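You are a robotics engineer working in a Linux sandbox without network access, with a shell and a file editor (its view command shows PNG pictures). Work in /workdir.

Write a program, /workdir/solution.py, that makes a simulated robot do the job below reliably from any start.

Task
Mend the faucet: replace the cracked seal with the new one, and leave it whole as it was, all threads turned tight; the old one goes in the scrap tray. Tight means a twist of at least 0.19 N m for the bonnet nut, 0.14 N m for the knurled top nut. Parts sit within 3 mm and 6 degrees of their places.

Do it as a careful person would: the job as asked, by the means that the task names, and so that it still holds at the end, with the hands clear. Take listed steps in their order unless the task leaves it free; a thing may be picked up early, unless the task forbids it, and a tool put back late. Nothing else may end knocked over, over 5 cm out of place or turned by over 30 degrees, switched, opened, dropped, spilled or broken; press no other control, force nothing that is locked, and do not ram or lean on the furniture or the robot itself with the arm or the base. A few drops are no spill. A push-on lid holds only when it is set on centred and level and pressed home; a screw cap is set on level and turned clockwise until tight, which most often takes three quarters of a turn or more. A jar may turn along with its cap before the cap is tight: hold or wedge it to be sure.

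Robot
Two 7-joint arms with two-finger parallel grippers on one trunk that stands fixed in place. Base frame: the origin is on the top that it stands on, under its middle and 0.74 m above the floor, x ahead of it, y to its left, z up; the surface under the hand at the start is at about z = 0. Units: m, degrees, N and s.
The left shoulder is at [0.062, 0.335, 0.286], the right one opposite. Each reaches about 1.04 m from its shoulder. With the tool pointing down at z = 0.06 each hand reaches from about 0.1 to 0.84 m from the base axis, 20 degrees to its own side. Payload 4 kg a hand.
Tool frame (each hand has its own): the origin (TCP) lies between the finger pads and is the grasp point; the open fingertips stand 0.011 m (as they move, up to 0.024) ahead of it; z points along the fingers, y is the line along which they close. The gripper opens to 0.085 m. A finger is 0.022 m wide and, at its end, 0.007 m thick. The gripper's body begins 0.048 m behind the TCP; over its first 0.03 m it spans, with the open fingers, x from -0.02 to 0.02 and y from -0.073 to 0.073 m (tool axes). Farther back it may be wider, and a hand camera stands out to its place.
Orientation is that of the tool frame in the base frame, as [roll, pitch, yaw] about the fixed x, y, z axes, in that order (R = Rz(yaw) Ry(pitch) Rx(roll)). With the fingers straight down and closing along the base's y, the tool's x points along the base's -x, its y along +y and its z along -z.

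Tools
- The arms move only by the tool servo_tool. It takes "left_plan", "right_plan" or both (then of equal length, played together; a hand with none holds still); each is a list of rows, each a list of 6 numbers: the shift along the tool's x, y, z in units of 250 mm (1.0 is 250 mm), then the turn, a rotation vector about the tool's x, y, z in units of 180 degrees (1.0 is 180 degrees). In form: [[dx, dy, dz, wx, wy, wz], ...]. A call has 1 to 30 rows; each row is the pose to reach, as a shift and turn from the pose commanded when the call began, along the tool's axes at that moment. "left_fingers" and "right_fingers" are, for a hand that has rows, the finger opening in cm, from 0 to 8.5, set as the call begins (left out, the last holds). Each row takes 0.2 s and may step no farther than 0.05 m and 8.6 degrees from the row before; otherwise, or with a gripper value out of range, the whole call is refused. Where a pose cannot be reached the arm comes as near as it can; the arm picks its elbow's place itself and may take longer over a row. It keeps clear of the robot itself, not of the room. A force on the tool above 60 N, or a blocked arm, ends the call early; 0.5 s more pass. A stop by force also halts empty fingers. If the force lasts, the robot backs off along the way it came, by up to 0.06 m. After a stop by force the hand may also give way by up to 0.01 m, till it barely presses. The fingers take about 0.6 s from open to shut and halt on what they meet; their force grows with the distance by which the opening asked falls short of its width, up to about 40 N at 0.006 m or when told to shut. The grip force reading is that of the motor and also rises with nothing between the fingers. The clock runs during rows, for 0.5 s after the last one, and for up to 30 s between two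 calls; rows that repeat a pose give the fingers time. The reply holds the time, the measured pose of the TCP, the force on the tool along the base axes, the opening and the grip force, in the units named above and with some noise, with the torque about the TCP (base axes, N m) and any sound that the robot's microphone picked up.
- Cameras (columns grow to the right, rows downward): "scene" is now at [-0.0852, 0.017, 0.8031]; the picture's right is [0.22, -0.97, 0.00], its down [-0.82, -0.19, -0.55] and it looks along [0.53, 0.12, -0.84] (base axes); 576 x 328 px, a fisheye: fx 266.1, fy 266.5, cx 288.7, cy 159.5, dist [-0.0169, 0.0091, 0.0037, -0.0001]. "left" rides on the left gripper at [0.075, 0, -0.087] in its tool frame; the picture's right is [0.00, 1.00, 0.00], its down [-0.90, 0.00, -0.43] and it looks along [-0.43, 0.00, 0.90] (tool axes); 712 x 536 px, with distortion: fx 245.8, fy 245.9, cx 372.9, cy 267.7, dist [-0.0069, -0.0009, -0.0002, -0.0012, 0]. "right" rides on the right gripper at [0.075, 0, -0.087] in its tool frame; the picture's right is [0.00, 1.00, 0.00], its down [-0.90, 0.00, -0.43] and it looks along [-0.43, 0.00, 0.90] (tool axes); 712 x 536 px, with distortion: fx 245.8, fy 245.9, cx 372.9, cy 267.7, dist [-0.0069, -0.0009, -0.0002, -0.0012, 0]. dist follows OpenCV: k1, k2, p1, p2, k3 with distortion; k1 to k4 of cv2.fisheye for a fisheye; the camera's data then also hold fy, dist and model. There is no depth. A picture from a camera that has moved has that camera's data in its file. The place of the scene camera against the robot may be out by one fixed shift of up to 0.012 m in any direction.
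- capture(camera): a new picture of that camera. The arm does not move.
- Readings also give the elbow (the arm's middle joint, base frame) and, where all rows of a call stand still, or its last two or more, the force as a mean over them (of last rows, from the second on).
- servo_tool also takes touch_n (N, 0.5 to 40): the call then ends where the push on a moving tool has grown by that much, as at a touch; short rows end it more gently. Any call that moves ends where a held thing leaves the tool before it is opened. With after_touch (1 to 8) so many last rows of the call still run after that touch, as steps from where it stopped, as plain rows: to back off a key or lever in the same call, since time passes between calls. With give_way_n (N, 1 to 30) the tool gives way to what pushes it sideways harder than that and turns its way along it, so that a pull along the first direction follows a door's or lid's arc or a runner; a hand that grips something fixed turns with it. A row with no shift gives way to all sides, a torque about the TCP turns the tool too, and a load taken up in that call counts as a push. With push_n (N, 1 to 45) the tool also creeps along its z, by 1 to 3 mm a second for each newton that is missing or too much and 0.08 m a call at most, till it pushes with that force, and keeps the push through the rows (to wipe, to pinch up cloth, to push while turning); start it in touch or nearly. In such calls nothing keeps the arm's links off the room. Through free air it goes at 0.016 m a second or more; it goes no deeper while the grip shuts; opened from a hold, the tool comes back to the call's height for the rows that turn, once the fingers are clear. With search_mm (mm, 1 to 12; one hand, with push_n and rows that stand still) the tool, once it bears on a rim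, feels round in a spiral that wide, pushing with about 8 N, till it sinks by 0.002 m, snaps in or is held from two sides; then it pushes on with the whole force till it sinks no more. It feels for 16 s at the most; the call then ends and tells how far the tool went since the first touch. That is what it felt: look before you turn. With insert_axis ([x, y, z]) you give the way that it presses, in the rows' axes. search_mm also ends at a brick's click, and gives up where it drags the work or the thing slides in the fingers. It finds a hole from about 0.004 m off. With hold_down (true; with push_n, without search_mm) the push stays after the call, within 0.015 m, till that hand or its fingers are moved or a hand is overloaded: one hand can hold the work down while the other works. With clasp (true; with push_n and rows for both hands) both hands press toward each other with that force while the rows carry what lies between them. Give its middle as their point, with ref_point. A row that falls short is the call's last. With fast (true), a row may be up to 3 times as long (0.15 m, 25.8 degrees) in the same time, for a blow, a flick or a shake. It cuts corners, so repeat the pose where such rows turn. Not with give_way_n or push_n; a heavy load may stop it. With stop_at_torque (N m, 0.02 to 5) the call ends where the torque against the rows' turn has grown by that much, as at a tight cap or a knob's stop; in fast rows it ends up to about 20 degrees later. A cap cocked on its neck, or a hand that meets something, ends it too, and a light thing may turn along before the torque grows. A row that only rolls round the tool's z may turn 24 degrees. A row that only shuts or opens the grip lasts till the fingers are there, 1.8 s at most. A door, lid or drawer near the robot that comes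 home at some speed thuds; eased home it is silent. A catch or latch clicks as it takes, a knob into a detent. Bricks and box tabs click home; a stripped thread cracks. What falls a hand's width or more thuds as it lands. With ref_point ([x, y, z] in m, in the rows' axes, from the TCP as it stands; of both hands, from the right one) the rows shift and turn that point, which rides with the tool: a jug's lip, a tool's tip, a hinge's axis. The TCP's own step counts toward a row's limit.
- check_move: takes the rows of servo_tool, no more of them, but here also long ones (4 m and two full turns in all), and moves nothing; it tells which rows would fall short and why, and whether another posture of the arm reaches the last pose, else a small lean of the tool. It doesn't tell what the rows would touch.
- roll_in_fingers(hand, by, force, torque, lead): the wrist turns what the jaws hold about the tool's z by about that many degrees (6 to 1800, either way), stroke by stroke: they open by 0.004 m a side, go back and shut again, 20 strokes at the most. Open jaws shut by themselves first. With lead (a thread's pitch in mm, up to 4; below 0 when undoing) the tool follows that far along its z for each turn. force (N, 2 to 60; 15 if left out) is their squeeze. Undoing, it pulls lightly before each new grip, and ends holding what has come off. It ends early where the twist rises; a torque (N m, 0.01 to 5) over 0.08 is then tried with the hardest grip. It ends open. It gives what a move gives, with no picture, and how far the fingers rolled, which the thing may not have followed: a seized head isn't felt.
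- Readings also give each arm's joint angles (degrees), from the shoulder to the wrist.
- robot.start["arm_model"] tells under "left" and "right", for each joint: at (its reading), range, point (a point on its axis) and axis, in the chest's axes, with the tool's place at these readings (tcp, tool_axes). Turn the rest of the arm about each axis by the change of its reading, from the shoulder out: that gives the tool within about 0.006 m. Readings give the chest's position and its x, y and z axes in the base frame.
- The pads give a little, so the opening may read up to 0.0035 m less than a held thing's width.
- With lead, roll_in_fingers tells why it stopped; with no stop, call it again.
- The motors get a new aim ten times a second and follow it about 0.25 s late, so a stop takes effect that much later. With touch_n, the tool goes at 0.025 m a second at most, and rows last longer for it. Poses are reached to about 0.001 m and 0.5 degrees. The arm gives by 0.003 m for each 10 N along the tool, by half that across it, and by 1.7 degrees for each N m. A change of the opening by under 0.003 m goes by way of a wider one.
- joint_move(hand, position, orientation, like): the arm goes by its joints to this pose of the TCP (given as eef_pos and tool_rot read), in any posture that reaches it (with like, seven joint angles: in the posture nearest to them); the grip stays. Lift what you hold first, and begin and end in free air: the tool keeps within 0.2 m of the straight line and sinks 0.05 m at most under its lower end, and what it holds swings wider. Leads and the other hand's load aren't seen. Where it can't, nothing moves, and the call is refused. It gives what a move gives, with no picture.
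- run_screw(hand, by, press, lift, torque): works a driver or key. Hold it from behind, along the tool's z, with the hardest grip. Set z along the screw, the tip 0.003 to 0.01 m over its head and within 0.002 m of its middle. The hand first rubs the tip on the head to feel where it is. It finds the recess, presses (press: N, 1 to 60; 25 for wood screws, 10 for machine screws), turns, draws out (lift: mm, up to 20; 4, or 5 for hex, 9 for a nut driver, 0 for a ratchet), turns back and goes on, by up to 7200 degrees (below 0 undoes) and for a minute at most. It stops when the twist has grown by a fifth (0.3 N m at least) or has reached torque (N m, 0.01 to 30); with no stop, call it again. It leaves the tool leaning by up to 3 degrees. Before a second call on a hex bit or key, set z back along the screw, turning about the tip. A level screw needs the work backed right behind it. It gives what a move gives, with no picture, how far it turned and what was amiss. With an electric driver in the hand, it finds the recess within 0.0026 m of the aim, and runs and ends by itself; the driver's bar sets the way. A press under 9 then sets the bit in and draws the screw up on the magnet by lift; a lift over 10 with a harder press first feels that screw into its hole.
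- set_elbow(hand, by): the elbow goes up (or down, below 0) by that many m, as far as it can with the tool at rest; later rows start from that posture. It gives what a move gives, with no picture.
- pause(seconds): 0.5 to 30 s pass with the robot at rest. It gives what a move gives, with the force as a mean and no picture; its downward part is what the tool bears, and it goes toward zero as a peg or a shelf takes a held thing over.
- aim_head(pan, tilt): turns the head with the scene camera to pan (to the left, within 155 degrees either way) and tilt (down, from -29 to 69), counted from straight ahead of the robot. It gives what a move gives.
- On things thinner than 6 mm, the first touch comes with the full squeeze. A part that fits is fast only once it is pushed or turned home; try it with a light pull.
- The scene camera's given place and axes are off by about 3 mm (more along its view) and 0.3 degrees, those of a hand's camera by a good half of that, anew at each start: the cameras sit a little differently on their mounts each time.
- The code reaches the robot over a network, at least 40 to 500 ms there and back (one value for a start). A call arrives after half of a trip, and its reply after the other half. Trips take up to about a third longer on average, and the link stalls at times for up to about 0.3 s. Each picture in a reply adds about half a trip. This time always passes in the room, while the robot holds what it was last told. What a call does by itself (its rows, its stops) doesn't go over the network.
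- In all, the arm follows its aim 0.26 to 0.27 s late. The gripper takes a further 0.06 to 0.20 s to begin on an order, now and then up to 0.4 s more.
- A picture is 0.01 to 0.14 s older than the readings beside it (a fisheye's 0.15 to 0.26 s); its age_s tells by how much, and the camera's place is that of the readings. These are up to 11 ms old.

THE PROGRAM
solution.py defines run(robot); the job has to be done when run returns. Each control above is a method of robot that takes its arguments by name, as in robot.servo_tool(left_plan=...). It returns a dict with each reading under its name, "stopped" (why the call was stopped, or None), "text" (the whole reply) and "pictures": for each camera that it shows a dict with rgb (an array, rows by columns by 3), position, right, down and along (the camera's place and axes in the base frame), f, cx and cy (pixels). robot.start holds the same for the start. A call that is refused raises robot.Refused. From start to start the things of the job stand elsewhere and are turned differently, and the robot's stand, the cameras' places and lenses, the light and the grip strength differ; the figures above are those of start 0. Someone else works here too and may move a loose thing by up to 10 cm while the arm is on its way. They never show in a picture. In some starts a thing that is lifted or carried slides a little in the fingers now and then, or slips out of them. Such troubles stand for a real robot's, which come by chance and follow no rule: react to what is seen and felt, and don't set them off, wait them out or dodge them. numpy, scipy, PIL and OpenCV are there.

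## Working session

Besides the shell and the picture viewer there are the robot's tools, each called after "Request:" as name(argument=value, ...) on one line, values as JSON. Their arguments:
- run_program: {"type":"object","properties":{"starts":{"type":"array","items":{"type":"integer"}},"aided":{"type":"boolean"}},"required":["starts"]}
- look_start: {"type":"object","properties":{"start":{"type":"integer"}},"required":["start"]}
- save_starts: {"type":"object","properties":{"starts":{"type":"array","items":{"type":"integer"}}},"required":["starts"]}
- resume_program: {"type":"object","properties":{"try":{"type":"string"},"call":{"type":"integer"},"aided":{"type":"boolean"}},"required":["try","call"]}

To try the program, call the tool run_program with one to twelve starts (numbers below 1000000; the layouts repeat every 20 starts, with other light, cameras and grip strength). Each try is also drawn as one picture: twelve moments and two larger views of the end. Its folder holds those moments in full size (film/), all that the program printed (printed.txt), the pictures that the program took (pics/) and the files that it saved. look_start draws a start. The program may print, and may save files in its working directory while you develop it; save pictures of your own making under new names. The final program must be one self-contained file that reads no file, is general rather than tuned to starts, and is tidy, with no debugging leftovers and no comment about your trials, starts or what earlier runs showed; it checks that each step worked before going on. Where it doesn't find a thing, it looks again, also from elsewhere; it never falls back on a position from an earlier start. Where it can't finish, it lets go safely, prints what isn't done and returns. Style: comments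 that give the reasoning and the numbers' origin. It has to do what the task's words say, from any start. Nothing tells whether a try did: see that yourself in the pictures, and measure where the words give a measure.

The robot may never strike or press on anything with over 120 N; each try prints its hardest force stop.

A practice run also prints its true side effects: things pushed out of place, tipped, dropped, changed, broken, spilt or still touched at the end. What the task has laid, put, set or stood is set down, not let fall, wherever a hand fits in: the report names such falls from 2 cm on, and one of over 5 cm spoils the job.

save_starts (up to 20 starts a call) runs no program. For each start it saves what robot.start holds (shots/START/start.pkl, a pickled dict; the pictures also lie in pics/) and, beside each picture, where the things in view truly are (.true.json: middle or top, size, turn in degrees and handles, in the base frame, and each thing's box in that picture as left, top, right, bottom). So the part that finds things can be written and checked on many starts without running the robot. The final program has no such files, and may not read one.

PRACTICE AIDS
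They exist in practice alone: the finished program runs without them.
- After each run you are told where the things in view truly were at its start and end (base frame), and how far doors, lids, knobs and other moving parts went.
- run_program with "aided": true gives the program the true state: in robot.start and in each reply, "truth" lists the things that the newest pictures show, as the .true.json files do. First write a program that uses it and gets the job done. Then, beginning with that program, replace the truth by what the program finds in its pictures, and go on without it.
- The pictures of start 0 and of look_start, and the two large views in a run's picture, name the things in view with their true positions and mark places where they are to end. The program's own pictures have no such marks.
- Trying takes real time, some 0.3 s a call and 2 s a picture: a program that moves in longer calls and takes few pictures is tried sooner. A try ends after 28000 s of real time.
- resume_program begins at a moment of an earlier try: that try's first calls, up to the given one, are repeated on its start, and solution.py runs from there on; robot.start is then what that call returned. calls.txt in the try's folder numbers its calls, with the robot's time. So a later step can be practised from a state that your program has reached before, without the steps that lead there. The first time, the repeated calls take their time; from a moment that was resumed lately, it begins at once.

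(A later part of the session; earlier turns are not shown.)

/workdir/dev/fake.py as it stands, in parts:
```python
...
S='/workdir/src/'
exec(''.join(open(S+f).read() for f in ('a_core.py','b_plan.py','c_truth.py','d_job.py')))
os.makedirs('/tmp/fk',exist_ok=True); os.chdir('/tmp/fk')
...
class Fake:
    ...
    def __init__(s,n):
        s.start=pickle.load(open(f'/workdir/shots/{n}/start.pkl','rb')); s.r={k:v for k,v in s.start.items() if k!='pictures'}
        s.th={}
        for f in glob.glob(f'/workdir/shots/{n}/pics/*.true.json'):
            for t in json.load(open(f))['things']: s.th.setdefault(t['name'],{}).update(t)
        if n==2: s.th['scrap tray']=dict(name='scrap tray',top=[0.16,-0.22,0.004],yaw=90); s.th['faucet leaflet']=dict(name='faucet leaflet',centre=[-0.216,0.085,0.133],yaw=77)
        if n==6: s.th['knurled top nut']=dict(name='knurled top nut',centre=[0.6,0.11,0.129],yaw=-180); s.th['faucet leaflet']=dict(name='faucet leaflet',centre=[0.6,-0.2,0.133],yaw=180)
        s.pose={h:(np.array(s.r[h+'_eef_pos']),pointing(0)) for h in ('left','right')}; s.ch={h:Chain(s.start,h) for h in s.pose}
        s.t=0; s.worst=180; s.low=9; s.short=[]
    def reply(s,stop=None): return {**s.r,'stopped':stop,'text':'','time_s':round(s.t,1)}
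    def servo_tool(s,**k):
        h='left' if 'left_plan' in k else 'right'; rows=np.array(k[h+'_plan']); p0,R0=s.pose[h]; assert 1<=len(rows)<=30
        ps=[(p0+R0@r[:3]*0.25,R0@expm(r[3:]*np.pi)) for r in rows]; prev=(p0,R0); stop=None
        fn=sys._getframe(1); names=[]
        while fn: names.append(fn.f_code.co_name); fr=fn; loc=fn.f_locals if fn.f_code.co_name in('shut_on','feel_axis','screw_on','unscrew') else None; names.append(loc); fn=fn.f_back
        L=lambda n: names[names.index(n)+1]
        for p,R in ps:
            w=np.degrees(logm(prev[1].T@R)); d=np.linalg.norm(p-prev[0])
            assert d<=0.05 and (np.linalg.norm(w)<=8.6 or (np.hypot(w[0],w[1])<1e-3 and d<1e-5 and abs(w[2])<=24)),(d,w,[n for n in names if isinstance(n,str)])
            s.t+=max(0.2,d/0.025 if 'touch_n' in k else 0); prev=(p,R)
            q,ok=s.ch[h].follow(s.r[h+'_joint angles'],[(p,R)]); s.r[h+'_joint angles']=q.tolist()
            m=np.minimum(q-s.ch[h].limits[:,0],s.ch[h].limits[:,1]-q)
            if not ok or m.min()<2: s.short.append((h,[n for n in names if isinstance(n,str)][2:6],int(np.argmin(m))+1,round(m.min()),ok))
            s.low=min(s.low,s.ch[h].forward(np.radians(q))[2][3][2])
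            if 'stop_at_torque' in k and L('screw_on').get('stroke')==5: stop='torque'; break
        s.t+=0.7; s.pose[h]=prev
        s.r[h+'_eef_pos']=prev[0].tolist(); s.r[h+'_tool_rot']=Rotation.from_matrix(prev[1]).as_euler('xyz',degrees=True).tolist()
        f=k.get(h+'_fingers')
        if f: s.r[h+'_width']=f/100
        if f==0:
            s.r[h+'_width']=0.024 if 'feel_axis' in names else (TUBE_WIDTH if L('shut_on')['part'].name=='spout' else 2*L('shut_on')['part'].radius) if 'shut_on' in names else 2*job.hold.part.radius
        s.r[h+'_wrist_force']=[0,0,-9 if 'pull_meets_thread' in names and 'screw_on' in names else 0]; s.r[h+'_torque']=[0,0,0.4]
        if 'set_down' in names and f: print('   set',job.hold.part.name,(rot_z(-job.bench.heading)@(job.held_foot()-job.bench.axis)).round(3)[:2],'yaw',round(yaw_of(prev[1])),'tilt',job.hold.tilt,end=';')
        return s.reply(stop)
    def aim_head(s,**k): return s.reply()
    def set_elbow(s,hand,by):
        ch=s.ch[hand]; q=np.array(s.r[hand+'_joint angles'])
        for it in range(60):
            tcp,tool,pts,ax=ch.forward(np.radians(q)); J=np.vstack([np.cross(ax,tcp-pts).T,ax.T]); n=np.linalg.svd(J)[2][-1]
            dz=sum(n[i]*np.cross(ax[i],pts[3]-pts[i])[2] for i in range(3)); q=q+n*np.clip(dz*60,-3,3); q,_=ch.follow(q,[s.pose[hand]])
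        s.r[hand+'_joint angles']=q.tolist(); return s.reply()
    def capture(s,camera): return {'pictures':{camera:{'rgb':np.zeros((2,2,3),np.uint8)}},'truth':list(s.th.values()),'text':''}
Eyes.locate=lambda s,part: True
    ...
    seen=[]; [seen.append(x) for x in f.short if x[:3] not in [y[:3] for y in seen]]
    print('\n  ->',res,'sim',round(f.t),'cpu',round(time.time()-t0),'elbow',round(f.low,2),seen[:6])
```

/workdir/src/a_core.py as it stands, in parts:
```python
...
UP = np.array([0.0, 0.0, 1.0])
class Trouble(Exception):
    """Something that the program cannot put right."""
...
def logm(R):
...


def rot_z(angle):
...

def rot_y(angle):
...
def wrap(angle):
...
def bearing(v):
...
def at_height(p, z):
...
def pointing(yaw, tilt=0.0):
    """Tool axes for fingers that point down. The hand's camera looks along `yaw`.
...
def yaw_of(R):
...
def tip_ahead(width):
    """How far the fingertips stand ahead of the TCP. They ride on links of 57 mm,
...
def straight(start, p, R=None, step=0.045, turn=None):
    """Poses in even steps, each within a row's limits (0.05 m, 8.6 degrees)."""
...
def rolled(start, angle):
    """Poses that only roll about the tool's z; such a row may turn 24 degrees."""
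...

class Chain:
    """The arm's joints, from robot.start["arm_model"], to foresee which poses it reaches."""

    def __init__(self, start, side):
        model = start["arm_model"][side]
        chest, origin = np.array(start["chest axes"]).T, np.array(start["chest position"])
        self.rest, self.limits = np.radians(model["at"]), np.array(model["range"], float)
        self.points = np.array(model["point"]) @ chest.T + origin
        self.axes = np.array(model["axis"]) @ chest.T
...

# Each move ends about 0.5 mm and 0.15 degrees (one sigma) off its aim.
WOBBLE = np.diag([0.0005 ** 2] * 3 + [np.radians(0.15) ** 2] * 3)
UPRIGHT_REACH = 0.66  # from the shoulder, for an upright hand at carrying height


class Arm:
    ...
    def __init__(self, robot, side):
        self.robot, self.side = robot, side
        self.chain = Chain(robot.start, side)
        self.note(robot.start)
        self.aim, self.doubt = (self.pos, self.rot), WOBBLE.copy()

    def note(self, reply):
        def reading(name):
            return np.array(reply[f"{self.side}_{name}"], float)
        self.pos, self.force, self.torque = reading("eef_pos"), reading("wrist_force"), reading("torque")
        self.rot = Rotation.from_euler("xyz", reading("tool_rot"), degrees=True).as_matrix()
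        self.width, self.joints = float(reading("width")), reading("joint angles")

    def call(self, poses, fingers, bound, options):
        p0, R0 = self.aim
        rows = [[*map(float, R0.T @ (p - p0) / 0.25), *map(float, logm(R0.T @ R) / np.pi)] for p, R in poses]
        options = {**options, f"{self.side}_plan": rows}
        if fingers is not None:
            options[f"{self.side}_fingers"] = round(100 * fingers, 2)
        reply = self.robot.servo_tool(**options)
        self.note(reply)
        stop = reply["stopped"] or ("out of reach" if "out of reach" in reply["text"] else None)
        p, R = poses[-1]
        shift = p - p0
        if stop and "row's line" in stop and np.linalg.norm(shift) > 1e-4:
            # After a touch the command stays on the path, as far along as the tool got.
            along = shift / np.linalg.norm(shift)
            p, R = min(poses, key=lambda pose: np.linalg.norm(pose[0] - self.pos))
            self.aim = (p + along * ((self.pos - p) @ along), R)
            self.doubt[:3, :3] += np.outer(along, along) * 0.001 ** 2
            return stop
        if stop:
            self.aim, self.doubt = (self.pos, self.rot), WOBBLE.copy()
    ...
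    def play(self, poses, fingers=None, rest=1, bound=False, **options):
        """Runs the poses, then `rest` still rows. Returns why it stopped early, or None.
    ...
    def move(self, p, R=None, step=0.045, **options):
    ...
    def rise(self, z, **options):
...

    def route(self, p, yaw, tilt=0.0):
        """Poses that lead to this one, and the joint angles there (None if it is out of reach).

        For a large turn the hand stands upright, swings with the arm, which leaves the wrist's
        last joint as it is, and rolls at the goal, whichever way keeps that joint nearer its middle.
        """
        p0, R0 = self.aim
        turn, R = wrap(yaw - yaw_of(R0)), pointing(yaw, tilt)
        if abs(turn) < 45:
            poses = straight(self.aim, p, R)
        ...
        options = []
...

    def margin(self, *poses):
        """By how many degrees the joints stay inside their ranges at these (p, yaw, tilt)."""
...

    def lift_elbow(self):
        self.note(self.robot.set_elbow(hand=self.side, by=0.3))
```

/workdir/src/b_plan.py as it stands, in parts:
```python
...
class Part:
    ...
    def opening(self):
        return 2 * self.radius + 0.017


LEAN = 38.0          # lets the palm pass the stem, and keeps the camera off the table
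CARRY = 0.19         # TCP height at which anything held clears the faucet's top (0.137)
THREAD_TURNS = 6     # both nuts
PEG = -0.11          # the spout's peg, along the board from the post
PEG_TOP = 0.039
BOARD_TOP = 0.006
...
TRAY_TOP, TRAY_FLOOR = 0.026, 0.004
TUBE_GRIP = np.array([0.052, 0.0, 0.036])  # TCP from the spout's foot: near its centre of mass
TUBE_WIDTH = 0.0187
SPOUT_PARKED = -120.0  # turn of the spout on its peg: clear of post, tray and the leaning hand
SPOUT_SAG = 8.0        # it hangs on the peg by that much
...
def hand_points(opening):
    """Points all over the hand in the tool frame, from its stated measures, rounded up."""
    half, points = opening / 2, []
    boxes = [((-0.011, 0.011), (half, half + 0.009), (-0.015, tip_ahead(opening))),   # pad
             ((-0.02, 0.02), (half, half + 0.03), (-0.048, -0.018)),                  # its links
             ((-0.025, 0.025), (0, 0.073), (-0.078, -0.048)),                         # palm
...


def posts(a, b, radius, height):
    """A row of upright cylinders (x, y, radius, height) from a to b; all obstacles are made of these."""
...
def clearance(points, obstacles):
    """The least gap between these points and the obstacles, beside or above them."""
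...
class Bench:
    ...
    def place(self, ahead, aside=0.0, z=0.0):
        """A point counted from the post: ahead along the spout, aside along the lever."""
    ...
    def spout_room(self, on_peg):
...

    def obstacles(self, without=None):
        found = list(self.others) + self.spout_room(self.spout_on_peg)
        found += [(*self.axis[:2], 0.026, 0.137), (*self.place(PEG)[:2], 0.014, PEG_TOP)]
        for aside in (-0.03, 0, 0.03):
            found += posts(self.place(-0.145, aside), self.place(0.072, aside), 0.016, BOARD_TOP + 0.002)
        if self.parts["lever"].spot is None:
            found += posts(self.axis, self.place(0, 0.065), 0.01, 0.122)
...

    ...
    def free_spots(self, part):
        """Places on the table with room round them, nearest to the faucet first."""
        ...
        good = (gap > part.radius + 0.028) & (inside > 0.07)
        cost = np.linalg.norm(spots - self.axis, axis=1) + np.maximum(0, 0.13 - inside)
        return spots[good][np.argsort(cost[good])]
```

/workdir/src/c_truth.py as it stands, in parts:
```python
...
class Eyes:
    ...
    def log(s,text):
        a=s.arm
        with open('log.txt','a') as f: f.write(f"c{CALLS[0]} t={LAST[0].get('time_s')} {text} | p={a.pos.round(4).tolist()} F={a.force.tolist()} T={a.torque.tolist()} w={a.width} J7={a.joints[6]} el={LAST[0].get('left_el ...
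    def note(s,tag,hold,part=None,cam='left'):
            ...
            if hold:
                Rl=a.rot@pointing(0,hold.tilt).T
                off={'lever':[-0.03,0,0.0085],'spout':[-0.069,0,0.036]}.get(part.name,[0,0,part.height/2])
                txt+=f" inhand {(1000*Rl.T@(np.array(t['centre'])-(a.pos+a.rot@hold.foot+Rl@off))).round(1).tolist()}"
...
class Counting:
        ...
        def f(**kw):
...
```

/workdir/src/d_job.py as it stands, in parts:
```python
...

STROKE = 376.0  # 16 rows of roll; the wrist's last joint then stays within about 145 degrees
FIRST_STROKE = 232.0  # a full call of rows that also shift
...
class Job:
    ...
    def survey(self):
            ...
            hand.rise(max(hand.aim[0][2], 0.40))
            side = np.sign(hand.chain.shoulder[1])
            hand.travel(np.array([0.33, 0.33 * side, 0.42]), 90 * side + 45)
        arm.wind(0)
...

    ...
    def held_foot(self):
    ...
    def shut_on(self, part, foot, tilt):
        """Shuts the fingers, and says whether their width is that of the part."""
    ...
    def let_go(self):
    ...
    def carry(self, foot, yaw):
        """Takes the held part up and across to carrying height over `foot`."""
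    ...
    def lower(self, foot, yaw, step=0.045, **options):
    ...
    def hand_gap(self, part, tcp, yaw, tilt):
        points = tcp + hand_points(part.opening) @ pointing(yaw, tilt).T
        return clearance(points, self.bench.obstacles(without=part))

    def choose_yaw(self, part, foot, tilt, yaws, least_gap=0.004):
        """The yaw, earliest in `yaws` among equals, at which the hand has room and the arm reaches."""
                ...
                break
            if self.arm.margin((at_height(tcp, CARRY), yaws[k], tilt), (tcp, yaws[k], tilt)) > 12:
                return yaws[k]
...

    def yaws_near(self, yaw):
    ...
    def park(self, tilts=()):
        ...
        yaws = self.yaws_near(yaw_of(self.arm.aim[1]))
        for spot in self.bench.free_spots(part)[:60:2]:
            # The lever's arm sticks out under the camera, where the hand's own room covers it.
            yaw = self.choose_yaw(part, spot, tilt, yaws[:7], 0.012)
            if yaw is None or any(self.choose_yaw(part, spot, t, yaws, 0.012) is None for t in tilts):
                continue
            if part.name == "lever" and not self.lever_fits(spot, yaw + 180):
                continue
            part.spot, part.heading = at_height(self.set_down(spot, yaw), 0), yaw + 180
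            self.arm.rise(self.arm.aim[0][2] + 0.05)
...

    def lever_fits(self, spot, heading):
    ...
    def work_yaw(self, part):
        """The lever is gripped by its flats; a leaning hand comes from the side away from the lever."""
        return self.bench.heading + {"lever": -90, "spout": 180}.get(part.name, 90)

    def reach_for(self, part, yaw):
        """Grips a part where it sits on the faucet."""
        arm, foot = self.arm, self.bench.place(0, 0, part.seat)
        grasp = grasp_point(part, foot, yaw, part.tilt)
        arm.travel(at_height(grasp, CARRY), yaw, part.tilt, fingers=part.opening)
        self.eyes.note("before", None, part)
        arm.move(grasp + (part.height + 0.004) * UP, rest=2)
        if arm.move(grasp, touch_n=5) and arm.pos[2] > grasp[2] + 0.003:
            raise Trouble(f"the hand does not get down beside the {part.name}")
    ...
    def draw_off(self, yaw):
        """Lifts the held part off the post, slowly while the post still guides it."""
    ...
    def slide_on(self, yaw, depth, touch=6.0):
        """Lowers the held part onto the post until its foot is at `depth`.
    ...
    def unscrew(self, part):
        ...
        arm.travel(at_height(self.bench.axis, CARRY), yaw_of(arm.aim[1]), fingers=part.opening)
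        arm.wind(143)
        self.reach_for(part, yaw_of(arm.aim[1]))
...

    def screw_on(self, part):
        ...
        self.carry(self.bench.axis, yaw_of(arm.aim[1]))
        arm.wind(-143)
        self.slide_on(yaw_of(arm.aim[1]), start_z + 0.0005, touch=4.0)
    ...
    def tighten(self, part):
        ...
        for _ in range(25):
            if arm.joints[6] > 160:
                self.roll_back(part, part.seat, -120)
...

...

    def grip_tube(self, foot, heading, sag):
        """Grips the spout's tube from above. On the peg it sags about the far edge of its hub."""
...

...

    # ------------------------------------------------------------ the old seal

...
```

```bash
cd /workdir/src; python3 - <<'E'
s=open('a_core.py').read()
a=s.index('class Chain:'); b=s.index('# Each move ends about')
s=s[:a]+s[b:]
s=s.replace('''        self.chain = Chain(robot.start, side)
''','''        start = robot.start
        self.shoulder = start["chest position"] + np.array(start["chest axes"]).T @ start["arm_model"][side]["point"][1]
''')
s=s.replace("UPRIGHT_REACH = 0.66  # from the shoulder, for an upright hand at carrying height\n",
'''WRIST_BEHIND = 0.31           # from the TCP, in the arm's model
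WRIST_REACH = (0.26, 0.705)   # from the shoulder, with the elbow well inside its range
UPRIGHT_REACH = 0.66          # what that leaves for an upright hand at carrying height
''')
s=s.replace('''    def call(self, poses, fingers, bound, options):
        p0, R0 = self.aim
        rows = [[*map(float, R0.T @ (p - p0) / 0.25), *map(float, logm(R0.T @ R) / np.pi)] for p, R in poses]
        options = {**options, f"{self.side}_plan": rows}
''','''    def plan(self, poses):
        p0, R0 = self.aim
        rows = [[*map(float, R0.T @ (p - p0) / 0.25), *map(float, logm(R0.T @ R) / np.pi)] for p, R in poses]
        return {f"{self.side}_plan": rows}

    def call(self, poses, fingers, bound, options):
        options = {**options, **self.plan(poses)}
''').replace("        shift = p - p0\n        if stop and","        shift = p - self.aim[0]\n        if stop and")
a=s.index('    def route(self'); b=s.index('    def lift_elbow')
s=s[:a]+'''    def winding(self):
        """How far the wrist is rolled from its middle. With the elbow up, this is its last joint's angle;
        by swinging the elbow the arm gets to about 220 degrees either way."""
        p, R = self.aim
        return self.joints[6] + wrap(180 - yaw_of(R) + bearing(p - self.shoulder) - self.joints[6])

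    def wind(self, winding):
        self.play(rolled(self.aim, winding - self.winding()))

    def route(self, p, yaw, tilt=0.0):
        """Poses that lead to this one. For a large turn the hand stands upright, swings along with
        the arm, and rolls at the goal, the way round that keeps the wrist within its range."""
        p0, R0 = self.aim
        turn, R = wrap(yaw - yaw_of(R0)), pointing(yaw, tilt)
        swing = wrap(bearing(p - self.shoulder) - bearing(p0 - self.shoulder))
        goal = self.winding() + swing - turn
        if abs(turn) < 45 and abs(goal) < 195:
            return straight(self.aim, p, R)
        outward = at_height(p - self.shoulder, 0)
        turn_at = p - outward * max(0, 1 - UPRIGHT_REACH / np.linalg.norm(outward))
        poses = straight(self.aim, p0, pointing(yaw_of(R0)))
        poses += straight(poses[-1], turn_at, pointing(yaw_of(R0) + swing))
        poses += rolled(poses[-1], (goal if abs(goal) < 185 else wrap(goal)) - self.winding())
        return poses + straight(poses[-1], p, R)

    def reaches(self, p, yaw, tilt, via):
        """Whether the arm gets to p by coming down from the height `via`."""
        R, above = pointing(yaw, tilt), at_height(p, via)
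        spans = [np.linalg.norm(q - WRIST_BEHIND * R[:, 2] - self.shoulder) for q in (above, p)]
        if min(spans) < WRIST_REACH[0] or max(spans) > WRIST_REACH[1]:
            return False
        poses = self.route(above, yaw, tilt)[2::3] + [(above, R), (p, R)]
        return "fall short" not in self.robot.check_move(**self.plan(poses))["text"]

    def travel(self, p, yaw, tilt=0.0, **options):
        return self.play(self.route(p, yaw, tilt), **options)

'''+s[b:]
open('a_core.py','w').write(s)
s=open('d_job.py').read()
s=s.replace('.chain.shoulder','.shoulder').replace('arm.wind(143)','arm.wind(STROKE / 2)').replace('arm.wind(-143)','arm.wind(-STROKE / 2)')
s=s.replace("self.arm.margin((at_height(tcp, CARRY), yaws[k], tilt), (tcp, yaws[k], tilt)) > 12","self.arm.reaches(tcp, yaws[k], tilt, CARRY)")
s=s.replace("if arm.joints[6] > 160:","if arm.winding() > 200:").replace("-LEAN","-FAR_LEAN")
s=s.replace("the wrist's last joint then stays within about 145 degrees","half of it either way is within the wrist's range")
s=s.replace("90 * side + 45)","90 - 45 * side)")
open('d_job.py','w').write(s)
s=open('b_plan.py').read()
s=s.replace("CARRY = 0.19 ","FAR_LEAN = 45.0      # brings the wrist near enough for a tray 0.9 m from the shoulder\nCARRY = 0.19 ")
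s=s.replace("(-0.015, tip_ahead(opening))","(-0.02, tip_ahead(opening))").replace("((-0.02, 0.02), (half, half + 0.03), (-0.048, -0.018)), ","((-0.018, 0.018), (half, half + 0.03), (-0.048, -0.022)),")
s=s.replace('''        cost = np.linalg.norm(spots - self.axis, axis=1) + np.maximum(0, 0.13 - inside)
''','''        others = np.array(self.others)
        from_others = (np.linalg.norm(spots[:, None, :2] - others[:, :2], axis=2) - others[:, 2]).min(1)
        cost = np.linalg.norm(spots - self.axis, axis=1) + np.maximum(0, 0.13 - inside) + np.maximum(0, 0.16 - from_others)
''')
open('b_plan.py','w').write(s)
s=open('../dev/fake.py').read()
s=s.replace("; s.ch={h:Chain(s.start,h) for h in s.pose}","; s.sh={'left':np.array([0.062,0.335,0.286]),'right':np.array([0.062,-0.335,0.286])}")
a=s.index("            q,ok=s.ch"); b=s.index("            if 'stop_at_torque' in k and")
s=s[:a]+'''            q=s.r[h+'_joint angles']=list(s.r[h+'_joint angles']); q[6]+=wrap(180-yaw_of(R)+bearing(p-s.sh[h])-q[6]); sp=np.linalg.norm(p-0.31*R[:,2]-s.sh[h])
            if abs(q[6])>215 or not 0.25<sp<0.725: s.short.append((h,[n for n in names if isinstance(n,str)][2:6],0,round(q[6]),round(sp,3)))
'''+s[b:]
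a=s.index("    def set_elbow"); b=s.index("    def capture")
s=s[:a]+"    def set_elbow(s,**k): return s.reply()\n    def check_move(s,**k):\n        assert len(k['left_plan'])<=30; s.low+=1; return {'text':'ok'}\n"+s[b:]
s=s.replace("centre=[0.6,0.11,0.129],yaw=-180)","centre=[0.6,0.11,0.129],yaw=-180,tilt=0)").replace("'elbow',round(f.low,2)","'checks',f.low-9")
open('../dev/fake.py','w').write(s)
E
cd /workdir/dev; (python3 fake.py 0 1 2 3 4 5 6 7 8 9 > /tmp/f1.txt 2>&1 & python3 fake.py 10 11 12 13 14 15 16 17 18 19 > /tmp/f2.txt 2>&1; wait); cat /tmp/f1.txt /tmp/f2.txt | sed 's/   set //g; s/ tilt 0.0//g; s/ tilt 0//g; s/ yaw / /g; s/  */ /g' | cut -c1-420
```

```text
0 top nut [ 0.09 -0.09] -54;lever [-0.075 0.09 ] 135;dome [-0.015 0.12 ] -135;bonnet nut [0.075 0.105] -9;glide ring [-0.105 -0.12 ] -90 tilt 38.0;cracked seal [0.165 0.09 ] -90 tilt 38.0;cracked seal [-0.27 0. ] 99 tilt -45.0;
 -> ok sim 642 cpu 6 checks 16 []
1 top nut [-0.09 -0.09] -14;lever [0.12 0.06] 75;dome [ 0.105 -0.09 ] -90;bonnet nut [ 0.195 -0.045] -14;glide ring [-0.12 -0.15] -90 tilt 38.0;cracked seal [ 0.18 -0.135] -90 tilt 38.0;
 -> Trouble('the tray is out of reach') sim 313 cpu 6 checks 9 [('left', ['travel', 'carry', 'spout_to_peg', 'mend'], 0, -75, np.float64(0.73)), ('left', ['move', 'rise', 'spout_to_peg', 'mend'], 0, -75, np.float64(0.73))]
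2 top nut [-0.09 -0.09] -92;
 -> Trouble('no free spot for the lever') sim 121 cpu 2 checks 9 [('right', ['move', 'rise', 'survey', 'mend'], 0, 220, np.float64(0.56)), ('right', ['travel', 'survey', 'mend', '<module>'], 0, 220, np.float64(0.58))]
3 top nut [ 0.09 -0.105] -17;lever [0.135 0.06 ] 90;dome [ 0.15 -0.075] -90;bonnet nut [ 0.21 -0.015] -17;glide ring [-0.105 -0.12 ] -75 tilt 38.0;cracked seal [ 0.12 -0.165] -90 tilt 38.0;
 -> Trouble('the tray is out of reach') sim 319 cpu 4 checks 8 [('right', ['move', 'rise', 'survey', 'mend'], 0, 219, np.float64(0.552)), ('right', ['travel', 'survey', 'mend', '<module>'], 0, 219, np.float64(0.576)), ('left', ['travel', 'grip_tube', 'spout_to_peg', 'mend'], 0, -117, np.float64(0.74)), ('left', ['travel', 'carry', 'spout_to_peg', 'mend'], 0, -78, np.float64(0.725)), ('left', ['move', 'lower', 'spout_
4 top nut [-0.09 -0.09] -15;lever [ 0.09 -0.135] 90;dome [-0.12 -0.15] -90;bonnet nut [ 0.165 -0.105] -15;glide ring [ 0.24 -0.03] -90 tilt 38.0;cracked seal [ 0.135 -0.195] -90 tilt 38.0;
 -> Trouble('the tray is out of reach') sim 314 cpu 4 checks 8 [('right', ['move', 'rise', 'survey', 'mend'], 0, 220, np.float64(0.58)), ('right', ['travel', 'survey', 'mend', '<module>'], 0, 220, np.float64(0.58)), ('left', ['travel', 'carry', 'spout_to_peg', 'mend'], 0, -75, np.float64(0.73)), ('left', ['move', 'rise', 'spout_to_peg', 'mend'], 0, -75, np.float64(0.73))]
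5 top nut [-0.09 -0.09] -17;lever [0.12 0.06] 75;dome [ 0.105 -0.09 ] -90;bonnet nut [0.03 0.105] 28;glide ring [-0.12 -0.15] -90 tilt 38.0;cracked seal [0.195 0.045] -90 tilt 38.0;cracked seal [-0.27 0. ] 118 tilt -45.0;
 -> ok sim 642 cpu 6 checks 15 [('right', ['move', 'rise', 'survey', 'mend'], 0, 223, np.float64(0.598)), ('right', ['travel', 'survey', 'mend', '<module>'], 0, 223, np.float64(0.598))]
6 top nut [-0.09 -0.09] -14;lever [0.12 0.06] 75;dome [ 0.105 -0.15 ] -90;bonnet nut [0.03 0.105] 16;glide ring [-0.105 -0.18 ] -90 tilt 38.0;cracked seal [0.21 0.015] -135 tilt 38.0;
 -> Trouble('the tray is out of reach') sim 319 cpu 7 checks 8 [('right', ['move', 'rise', 'survey', 'mend'], 0, 219, np.float64(0.574)), ('right', ['travel', 'survey', 'mend', '<module>'], 0, 219, np.float64(0.574)), ('left', ['travel', 'carry', 'spout_to_peg', 'mend'], 0, -75, np.float64(0.73)), ('left', ['move', 'rise', 'spout_to_peg', 'mend'], 0, -75, np.float64(0.73))]
7 top nut [ 0.09 -0.09] -64;lever [0.12 0.06] 75;dome [ 0.165 -0.075] -90;bonnet nut [0.03 0.105] 26;glide ring [-0.105 -0.12 ] -90 tilt 38.0;cracked seal [ 0.12 -0.15] -90 tilt 38.0;
 -> Trouble('the tray is out of reach') sim 317 cpu 6 checks 10 [('right', ['move', 'rise', 'survey', 'mend'], 0, 219, np.float64(0.579)), ('right', ['travel', 'survey', 'mend', '<module>'], 0, 219, np.float64(0.579)), ('left', ['travel', 'carry', 'spout_to_peg', 'mend'], 0, -79, np.float64(0.744)), ('left', ['move', 'lower', 'spout_to_peg', 'mend'], 0, -79, np.float64(0.734)), ('left', ['move', 'rise', 'spout_to_peg
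8 top nut [-0.09 -0.105] -21;lever [-0.06 0.105] 135;dome [ 0.105 -0.09 ] -90;bonnet nut [ 0.18 -0.06] -21;glide ring [-0.12 -0.165] -90 tilt 38.0;cracked seal [0.18 0.06] -45 tilt 38.0;cracked seal [-0.27 0. ] 115 tilt -45.0;
 -> ok sim 639 cpu 8 checks 15 []
9 top nut [0.06 0.105] 18;lever [-0.075 0.09 ] 135;dome [-0.015 0.12 ] -135;bonnet nut [0.135 0.105] -27;glide ring [-0.105 -0.12 ] -90 tilt 38.0;cracked seal [-0.27 -0. ] -90 tilt 38.0;
 -> ok sim 616 cpu 5 checks 12 [('right', ['move', 'rise', 'survey', 'mend'], 0, 219, np.float64(0.578)), ('right', ['travel', 'survey', 'mend', '<module>'], 0, 219, np.float64(0.578))]
10 top nut [-0.09 -0.09] -24;lever [-0.075 0.09 ] 135;dome [-0.12 -0.15] -90;bonnet nut [ 0.09 -0.165] -24;glide ring [ 0.195 -0.15 ] -120 tilt 38.0;cracked seal [0.135 0.075] -45 tilt 38.0;cracked seal [-0.27 0. ] 99 tilt -45.0;
 -> ok sim 636 cpu 6 checks 19 []
11 top nut [-0.09 -0.09] -27;lever [-0.075 0.09 ] 135;dome [-0.015 0.12 ] -135;bonnet nut [0.075 0.105] -12;glide ring [ 0.105 -0.09 ] -90 tilt 38.0;cracked seal [-0.27 -0. ] -90 tilt 38.0;
 -> ok sim 618 cpu 5 checks 12 [('right', ['move', 'rise', 'survey', 'mend'], 0, 219, np.float64(0.554)), ('right', ['travel', 'survey', 'mend', '<module>'], 0, 219, np.float64(0.576))]
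12 top nut [-0.09 -0.09] -21;lever [-0.06 0.105] 135;dome [ 0.105 -0.09 ] -90;bonnet nut [0.12 0.105] -21;glide ring [ 0.18 -0.06] -105 tilt 38.0;cracked seal [-0.12 -0.15] -75 tilt 38.0;cracked seal [-0.27 -0. ] 115 tilt -45.0;
 -> ok sim 643 cpu 5 checks 15 [('right', ['move', 'rise', 'survey', 'mend'], 0, 218, np.float64(0.572)), ('right', ['travel', 'survey', 'mend', '<module>'], 0, 218, np.float64(0.572))]
13 top nut [ 0.09 -0.105] -17;lever [ 0.15 -0.105] 45;dome [ 0.12 -0.165] -90;bonnet nut [ 0.21 -0.135] -17;glide ring [-0.105 -0.12 ] -75 tilt 38.0;cracked seal [0.135 0.075] -105 tilt 38.0;
 -> Trouble('the tray is out of reach') sim 316 cpu 5 checks 8 [('left', ['travel', 'grip_tube', 'spout_to_peg', 'mend'], 0, -117, np.float64(0.74)), ('left', ['travel', 'carry', 'spout_to_peg', 'mend'], 0, -78, np.float64(0.756)), ('left', ['move', 'lower', 'spout_to_peg', 'mend'], 0, -78, np.float64(0.78)), ('left', ['grip', 'let_go', 'spout_to_peg', 'mend'], 0, -78, np.float64(0.762)), ('left', ['move', 'rise', 's
14 top nut [-0.09 -0.09] -16;lever [0.075 0.105] 60;dome [ 0.105 -0.09 ] -90;bonnet nut [-0.03 0.105] -16;glide ring [ 0.18 -0.06] -105 tilt 38.0;cracked seal [0.15 0.09] -45 tilt 38.0;
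 -> Trouble('the tray is out of reach') sim 320 cpu 5 checks 8 [('right', ['move', 'rise', 'survey', 'mend'], 0, 222, np.float64(0.594)), ('right', ['travel', 'survey', 'mend', '<module>'], 0, 222, np.float64(0.594))]
15 top nut [0.075 0.105] -2;lever [0.12 0.06] 75;dome [ 0.21 -0.015] -45;bonnet nut [0.195 0.075] 13;glide ring [-0.12 -0.15] -75 tilt 38.0;cracked seal [ 0.075 -0.195] -90 tilt 38.0;
 -> Trouble('the tray is out of reach') sim 322 cpu 12 checks 8 [('right', ['move', 'rise', 'survey', 'mend'], 0, 216, np.float64(0.556)), ('right', ['travel', 'survey', 'mend', '<module>'], 0, 216, np.float64(0.556)), ('left', ['travel', 'grip_tube', 'spout_to_peg', 'mend'], 0, -115, np.float64(0.732)), ('left', ['travel', 'carry', 'spout_to_peg', 'mend'], 0, -78, np.float64(0.725)), ('left', ['move', 'lower', 'spou
16 top nut [ 0.09 -0.105] -13;lever [0.12 0.06] 75;dome [ 0.21 -0.015] -45;bonnet nut [ 0.09 -0.18] -13;glide ring [-0.105 -0.12 ] -75 tilt 38.0;cracked seal [0.045 0.12 ] -45 tilt 38.0;
 -> Trouble('the tray is out of reach') sim 317 cpu 8 checks 8 [('right', ['move', 'rise', 'survey', 'mend'], 0, 220, np.float64(0.58)), ('right', ['travel', 'survey', 'mend', '<module>'], 0, 220, np.float64(0.58)), ('left', ['travel', 'grip_tube', 'spout_to_peg', 'mend'], 0, -113, np.float64(0.731)), ('left', ['travel', 'carry', 'spout_to_peg', 'mend'], 0, -74, np.float64(0.737)), ('left', ['move', 'lower', 'spout_t
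17 top nut [-0.09 -0.09] -27;lever [ 0.09 -0.15] 90;dome [-0.12 -0.15] -90;bonnet nut [0.21 0.015] -27;glide ring [ 0.165 -0.165] -105 tilt 38.0;cracked seal [-0.27 -0. ] -90 tilt 38.0;
 -> ok sim 616 cpu 5 checks 13 [('right', ['travel', 'survey', 'mend', '<module>'], 0, 215, np.float64(0.608))]
18 top nut [-0.09 -0.09] -14;lever [ 0.105 -0.135] 90;dome [-0.12 -0.15] -90;bonnet nut [-0.03 0.12] -14;glide ring [ 0.18 -0.075] -90 tilt 38.0;cracked seal [0.06 0.105] -45 tilt 38.0;
 -> Trouble('the tray is out of reach') sim 320 cpu 7 checks 8 [('right', ['move', 'rise', 'survey', 'mend'], 0, 219, np.float64(0.578)), ('right', ['travel', 'survey', 'mend', '<module>'], 0, 219, np.float64(0.578)), ('left', ['travel', 'carry', 'spout_to_peg', 'mend'], 0, -75, np.float64(0.73)), ('left', ['move', 'rise', 'spout_to_peg', 'mend'], 0, -75, np.float64(0.73))]
19 top nut [-0.09 -0.09] -21;lever [ 0.105 -0.135] 90;dome [-0.12 -0.15] -90;bonnet nut [-0.06 0.105] -6;glide ring [ 0.18 -0.09] -90 tilt 38.0;cracked seal [ 0.075 -0.195] -90 tilt 38.0;cracked seal [-0.27 0. ] 115 tilt -45.0;
 -> ok sim 636 cpu 7 checks 15 [('right', ['move', 'rise', 'survey', 'mend'], 0, 217, np.float64(0.565)), ('right', ['travel', 'survey', 'mend', '<module>'], 0, 217, np.float64(0.565))]
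```

```bash
cd /workdir/src; python3 - <<'E'
s=open('a_core.py').read()
s=s.replace('''        self.width, self.joints = float(reading("width")), reading("joint angles")
''','''        self.width = float(reading("width"))
        self.last_joint = reading("joint angles")[6] * np.sign(self.shoulder[1])  # the right arm reads mirrored
''').replace("self.joints[6]","self.last_joint")
open('a_core.py','w').write(s)
s=open('c_truth.py').read().replace("a.joints[6]","a.last_joint"); open('c_truth.py','w').write(s)
s=open('b_plan.py').read()
s=s.replace("SPOUT_PARKED = -120.0  # turn of the spout on its peg: clear of post, tray and the leaning hand","SPOUT_PARKED = -75.0   # turn of the spout on its peg: clear of post, tray and the leaning hand")
s=s.replace("TUBE_GRIP = np.array([0.052, 0.0, 0.036])  # TCP from the spout's foot: near its centre of mass","TUBE_GRIP = np.array([0.052, 0.0, 0.022])  # from the spout's foot to the tube near its centre of mass")
s=s.replace("        return 2 * self.radius + 0.017","        return 2 * self.radius + 0.016")
open('b_plan.py','w').write(s)
s=open('d_job.py').read()
s=s.replace('''            # The lever's arm sticks out under the camera, where the hand's own room covers it.
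            yaw = self.choose_yaw(part, spot, tilt, yaws[:7], 0.012)
''','''            fitting = [yaw for yaw in yaws if part.name != "lever" or self.lever_fits(spot, yaw + 180)]
            yaw = self.choose_yaw(part, spot, tilt, fitting, 0.012)
''').replace('''            if part.name == "lever" and not self.lever_fits(spot, yaw + 180):
                continue
''','').replace("free_spots(part)[:60:2]","free_spots(part)[:120:2]")
s=s.replace('''        """The lever is gripped by its flats; a leaning hand comes from the side away from the lever."""
        return self.bench.heading + {"lever": -90, "spout": 180}.get(part.name, 90)
''','''        """The lever is gripped by its flats; a leaning hand comes from the side away from the lever."""
        if part.name == "lever":
            return self.bench.heading - 90
        if not part.tilt:
            return self.bench.heading + 90
        foot, yaws = self.bench.place(0, 0, part.seat), self.yaws_near(self.bench.heading + 90)[:7]
        yaw = self.choose_yaw(part, foot, part.tilt, yaws, 0.0)
        if yaw is None:
            raise Trouble(f"the hand has no room to lean at the post")
        return yaw
''')
s=s.replace('''        points = tcp + hand_points(part.opening) @ pointing(yaw, tilt).T
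        return clearance(points, self.bench.obstacles(without=part))
''','''        points = tcp + hand_points(part.opening) @ pointing(yaw, tilt).T
        return clearance(points, self.bench.obstacles(part, np.linalg.norm((tcp - self.bench.axis)[:2]) < 0.02))
''')
a=s.index("    def grip_tube"); b=s.index("    # ------------------------------------------------------------ the old seal")
s=s[:a]+'''    def tube_grasp(self, foot, heading, sag, grip):
        """(TCP, yaw, tilt) for a grip on the tube, and the hub's foot. On the peg the spout sags about its hub's edge."""
        turn, tilt = grip
        edge = np.array([self.bench.parts["spout"].radius, 0, 0])
        tube, hub = (foot + rot_z(heading) @ (edge + rot_y(sag) @ (p - edge)) for p in (TUBE_GRIP, 0))
        yaw, tilt = heading + turn, tilt + (sag if turn else -sag)
        # The tube lies 10 mm inside the pads' ends.
        return (tube - pointing(yaw, tilt)[:, 2] * (tip_ahead(TUBE_WIDTH) - 0.010), yaw, tilt), hub

    def choose_tube_grip(self):
        """Best, the hand leans over the tube, with the camera right above the hub. Close to the
        shoulder the arm cannot fold that far, and the hand stands the other way round."""
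        bench = self.bench
        places = [(bench.place(0, 0, bench.parts["spout"].seat), bench.heading, 0),
                  (bench.place(PEG, 0, BOARD_TOP), bench.heading + SPOUT_PARKED, 0)]
        for grip in ((0, -25), (180, -10), (180, 0)):
            if all(self.arm.reaches(*self.tube_grasp(*place, grip)[0], CARRY) for place in places):
                return grip
        raise Trouble("the spout is out of reach")

    def grip_tube(self, foot, heading, sag):
        arm, spout = self.arm, self.bench.parts["spout"]
        (grasp, yaw, tilt), hub = self.tube_grasp(foot, heading, sag, self.tube_grip)
        arm.travel(at_height(grasp, CARRY), yaw, tilt, fingers=0.04)
        self.eyes.note("before", None, spout)
        arm.move(grasp + 0.03 * UP, rest=2)
        self.eyes.note("just over", None, spout)
        if arm.move(grasp, touch_n=5) and arm.pos[2] > grasp[2] + 0.003:
            raise Trouble("the hand does not get down beside the spout")
        if not self.shut_on(spout, hub, self.tube_grip[1]):
            raise Trouble("the spout is not in its place")
        self.eyes.note("gripped", self.hold)

    def spout_to_peg(self):
        bench, spout = self.bench, self.bench.parts["spout"]
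        self.tube_grip = self.choose_tube_grip()
        self.grip_tube(bench.place(0, 0, spout.seat), bench.heading, 0)
        self.draw_off(bench.heading + self.tube_grip[0])
        yaw = bench.heading + self.tube_grip[0] + SPOUT_PARKED
        self.carry(bench.place(PEG), yaw)
        self.eyes.note("over peg", self.hold)
        self.lower(bench.place(PEG, 0, PEG_TOP + 0.008), yaw)
        self.lower(bench.place(PEG, 0, BOARD_TOP + 0.003), yaw, touch_n=3)
        self.lower(bench.place(PEG, 0, BOARD_TOP - 0.002), yaw, 0.001, touch_n=3)
        if self.held_foot()[2] > BOARD_TOP + 0.006:
            raise Trouble("the spout does not go onto its peg")
        self.let_go()
        bench.spout_on_peg = True
        self.arm.rise(CARRY)
        self.eyes.note("after", None, spout)

    def spout_to_post(self):
        bench, spout = self.bench, self.bench.parts["spout"]
        self.grip_tube(bench.place(PEG, 0, BOARD_TOP), bench.heading + SPOUT_PARKED, SPOUT_SAG)
        self.arm.rise(self.arm.aim[0][2] + 0.045, step=0.01)
        bench.spout_on_peg = False
        self.eyes.note("lifted", self.hold)
        yaw = bench.heading + self.tube_grip[0] + 2
        self.carry(bench.axis, yaw)
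        self.slide_on(yaw, spout.seat, touch=3.5)
        self.let_go()
        self.arm.rise(CARRY)
        self.eyes.note("after", None, spout)

'''+s[b:]
open('d_job.py','w').write(s)
s=open('b_plan.py').read()
s=s.replace('''    def obstacles(self, without=None):
        found = list(self.others) + self.spout_room(self.spout_on_peg)
        found += [(*self.axis[:2], 0.026, 0.137), (*self.place(PEG)[:2], 0.014, PEG_TOP)]
        for aside in (-0.03, 0, 0.03):
            found += posts(self.place(-0.145, aside), self.place(0.072, aside), 0.016, BOARD_TOP + 0.002)
''','''    def obstacles(self, without=None, at_post=False):
        """All that the hand has to keep off, less the part it is after and the post, if it works there."""
        found = self.others + [(*self.place(PEG)[:2], 0.014, PEG_TOP)]
        if self.spout_on_peg or not at_post:
            found += self.spout_room(self.spout_on_peg)
        if not at_post:
            found.append((*self.axis[:2], 0.026, 0.137))
            for aside in (-0.03, 0, 0.03):
                found += posts(self.place(-0.145, aside), self.place(0.072, aside), 0.016, BOARD_TOP + 0.002)
''')
open('b_plan.py','w').write(s)
s=open('c_truth.py').read()
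s=s.replace("""'spout':[-0.069,0,0.036]}""","""'spout':[0.069*(1 if hold.tilt<-15 else -1),0,0.036]}""")
s=s.replace("Rl=a.rot@pointing(0,hold.tilt).T","Rl=a.rot@pointing(0,hold.tilt).T")
open('c_truth.py','w').write(s)
s=open('../dev/fake.py').read()
s=s.replace("q[6]+=wrap(180-yaw_of(R)+bearing(p-s.sh[h])-q[6])","sg=np.sign(s.sh[h][1]); q[6]+=wrap(sg*(180-yaw_of(R)+bearing(p-s.sh[h]))-q[6])")
open('../dev/fake.py','w').write(s)
E
cat > /workdir/dev/fk.sh <<'E'
cd /workdir/dev; (python3 fake.py 0 1 2 3 4 5 6 7 8 9 > /tmp/f1.txt 2>&1 & python3 fake.py 10 11 12 13 14 15 16 17 18 19 > /tmp/f2.txt 2>&1; wait); cat /tmp/f1.txt /tmp/f2.txt | sed 's/   set //g; s/ tilt 0.0//g; s/ tilt 0//g; s/ yaw / /g; s/  */ /g; s/np.float64//g; s/top nut.*cracked seal \(.*cracked\)/\1/; s/top nut.*cracked/cracked/' | cut -c1-330
E
bash /workdir/dev/fk.sh
```

```text
0 cracked seal [-0.27 0. ] -75 tilt 38.0;
 -> ok sim 620 cpu 8 checks 18 []
1 cracked seal [-0.105 0.105] 0 tilt 38.0;
 -> Trouble('the tray is out of reach') sim 326 cpu 9 checks 12 [('left', ['travel', 'grip_tube', 'spout_to_peg', 'mend'], 0, -115, (0.729)), ('left', ['travel', 'pick', 'scrap', 'mend'], 0, 153, (0.75)), ('left', ['move', 'rise', 'pick', 'scrap'], 0, -27, (0.745))]
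2 cracked seal [-0.27 -0. ] 165 tilt 38.0;
 -> ok sim 602 cpu 17 checks 18 []
3 cracked seal [0.135 0.075] 0 tilt 38.0;
 -> Trouble('the tray is out of reach') sim 327 cpu 7 checks 12 [('left', ['travel', 'grip_tube', 'spout_to_peg', 'mend'], 0, -118, (0.732)), ('left', ['travel', 'reach_for', 'take_off', 'mend'], 0, 57, (0.731))]
4 cracked seal [-0.12 -0.195] -75 tilt 38.0;
 -> Trouble('the tray is out of reach') sim 324 cpu 13 checks 12 [('left', ['travel', 'grip_tube', 'spout_to_peg', 'mend'], 0, -115, (0.729))]
5 [0.195 0.045] -90 tilt 38.0;cracked seal [-0.27 0. ] 118 tilt -45.0;
 -> ok sim 641 cpu 8 checks 21 []
6 [-0.09 0.105] 15 tilt 38.0;cracked seal [-0.27 0. ] 120 tilt -45.0;
 -> ok sim 651 cpu 9 checks 21 [('left', ['travel', 'grip_tube', 'spout_to_peg', 'mend'], 0, -115, (0.729)), ('left', ['travel', 'pick', 'scrap', 'mend'], 0, 137, (0.738)), ('left', ['move', 'rise', 'pick', 'scrap'], 0, -43, (0.732)), ('left', ['travel', 'carry', 'set_down', 'scrap'], 0, -43, (0.736)), ('left', ['travel', 'pick'
7 cracked seal [ 0.195 -0.06 ] -75 tilt 38.0;
 -> Trouble('the tray is out of reach') sim 319 cpu 9 checks 12 [('left', ['travel', 'grip_tube', 'spout_to_peg', 'mend'], 0, -118, (0.734))]
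8 [0.135 0.075] -45 tilt 38.0;cracked seal [-0.27 0. ] 115 tilt -45.0;
 -> ok sim 649 cpu 9 checks 21 [('left', ['travel', 'grip_tube', 'spout_to_peg', 'mend'], 0, 148, (0.757)), ('left', ['travel', 'pick', 'put_on', 'mend'], 0, 149, (0.726)), ('left', ['move', 'rise', 'pick', 'put_on'], 0, 149, (0.751)), ('left', ['travel', 'carry', 'put_on', 'mend'], 0, 148, (0.757))]
9 cracked seal [-0.27 0. ] -90 tilt 38.0;
 -> ok sim 625 cpu 8 checks 18 []
10 cracked seal [-0.27 0. ] -75 tilt 38.0;
 -> ok sim 613 cpu 7 checks 18 []
11 cracked seal [-0.27 -0. ] -90 tilt 38.0;
 -> ok sim 626 cpu 8 checks 18 []
12 [0.165 0.075] -75 tilt 38.0;cracked seal [-0.27 0. ] 115 tilt -45.0;
 -> ok sim 644 cpu 9 checks 21 [('left', ['travel', 'grip_tube', 'spout_to_peg', 'mend'], 0, 148, (0.757)), ('left', ['travel', 'pick', 'put_on', 'mend'], 0, 149, (0.726)), ('left', ['move', 'rise', 'pick', 'put_on'], 0, 149, (0.751)), ('left', ['travel', 'carry', 'put_on', 'mend'], 0, 148, (0.757))]
13 cracked seal [-0.225 -0.15 ] -45 tilt 38.0;
 -> Trouble('the tray is out of reach') sim 319 cpu 8 checks 12 [('left', ['travel', 'grip_tube', 'spout_to_peg', 'mend'], 0, -133, (0.73)), ('left', ['travel', 'reach_for', 'take_off', 'mend'], 0, 57, (0.731)), ('left', ['travel', 'pick', 'scrap', 'mend'], 0, -144, (0.75)), ('left', ['move', 'rise', 'pick', 'scrap'], 0, 24, (0.
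14 cracked seal [-0.27 -0. ] -60 tilt 38.0;
 -> ok sim 612 cpu 9 checks 18 []
15 cracked seal [-0.075 0.105] 30 tilt 38.0;
 -> Trouble('the tray is out of reach') sim 330 cpu 30 checks 12 [('left', ['travel', 'reach_for', 'take_off', 'mend'], 0, 57, (0.731)), ('left', ['travel', 'pick', 'scrap', 'mend'], 0, 120, (0.735)), ('left', ['move', 'rise', 'pick', 'scrap'], 0, -42, (0.785)), ('left', ['move', 'pick', 'scrap', 'mend'], 0, -42, (0.74))]
16 cracked seal [-0.225 -0.15 ] -45 tilt 38.0;
 -> Trouble('the tray is out of reach') sim 324 cpu 17 checks 12 [('left', ['travel', 'grip_tube', 'spout_to_peg', 'mend'], 0, -114, (0.731)), ('left', ['travel', 'reach_for', 'take_off', 'mend'], 0, 61, (0.735)), ('left', ['travel', 'pick', 'scrap', 'mend'], 0, -140, (0.749)), ('left', ['move', 'rise', 'pick', 'scrap'], 0, 24, 
17 cracked seal [-0.27 -0. ] -90 tilt 38.0;
 -> ok sim 621 cpu 6 checks 18 []
18 [ 0.12 -0.165] -75 tilt 38.0;cracked seal [-0.27 -0. ] 120 tilt -45.0;
 -> ok sim 647 cpu 12 checks 21 [('left', ['travel', 'grip_tube', 'spout_to_peg', 'mend'], 0, -115, (0.729)), ('left', ['travel', 'pick', 'put_on', 'mend'], 0, -115, (0.73))]
19 cracked seal [-0.27 0. ] -60 tilt 38.0;
 -> ok sim 620 cpu 7 checks 18 []
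```

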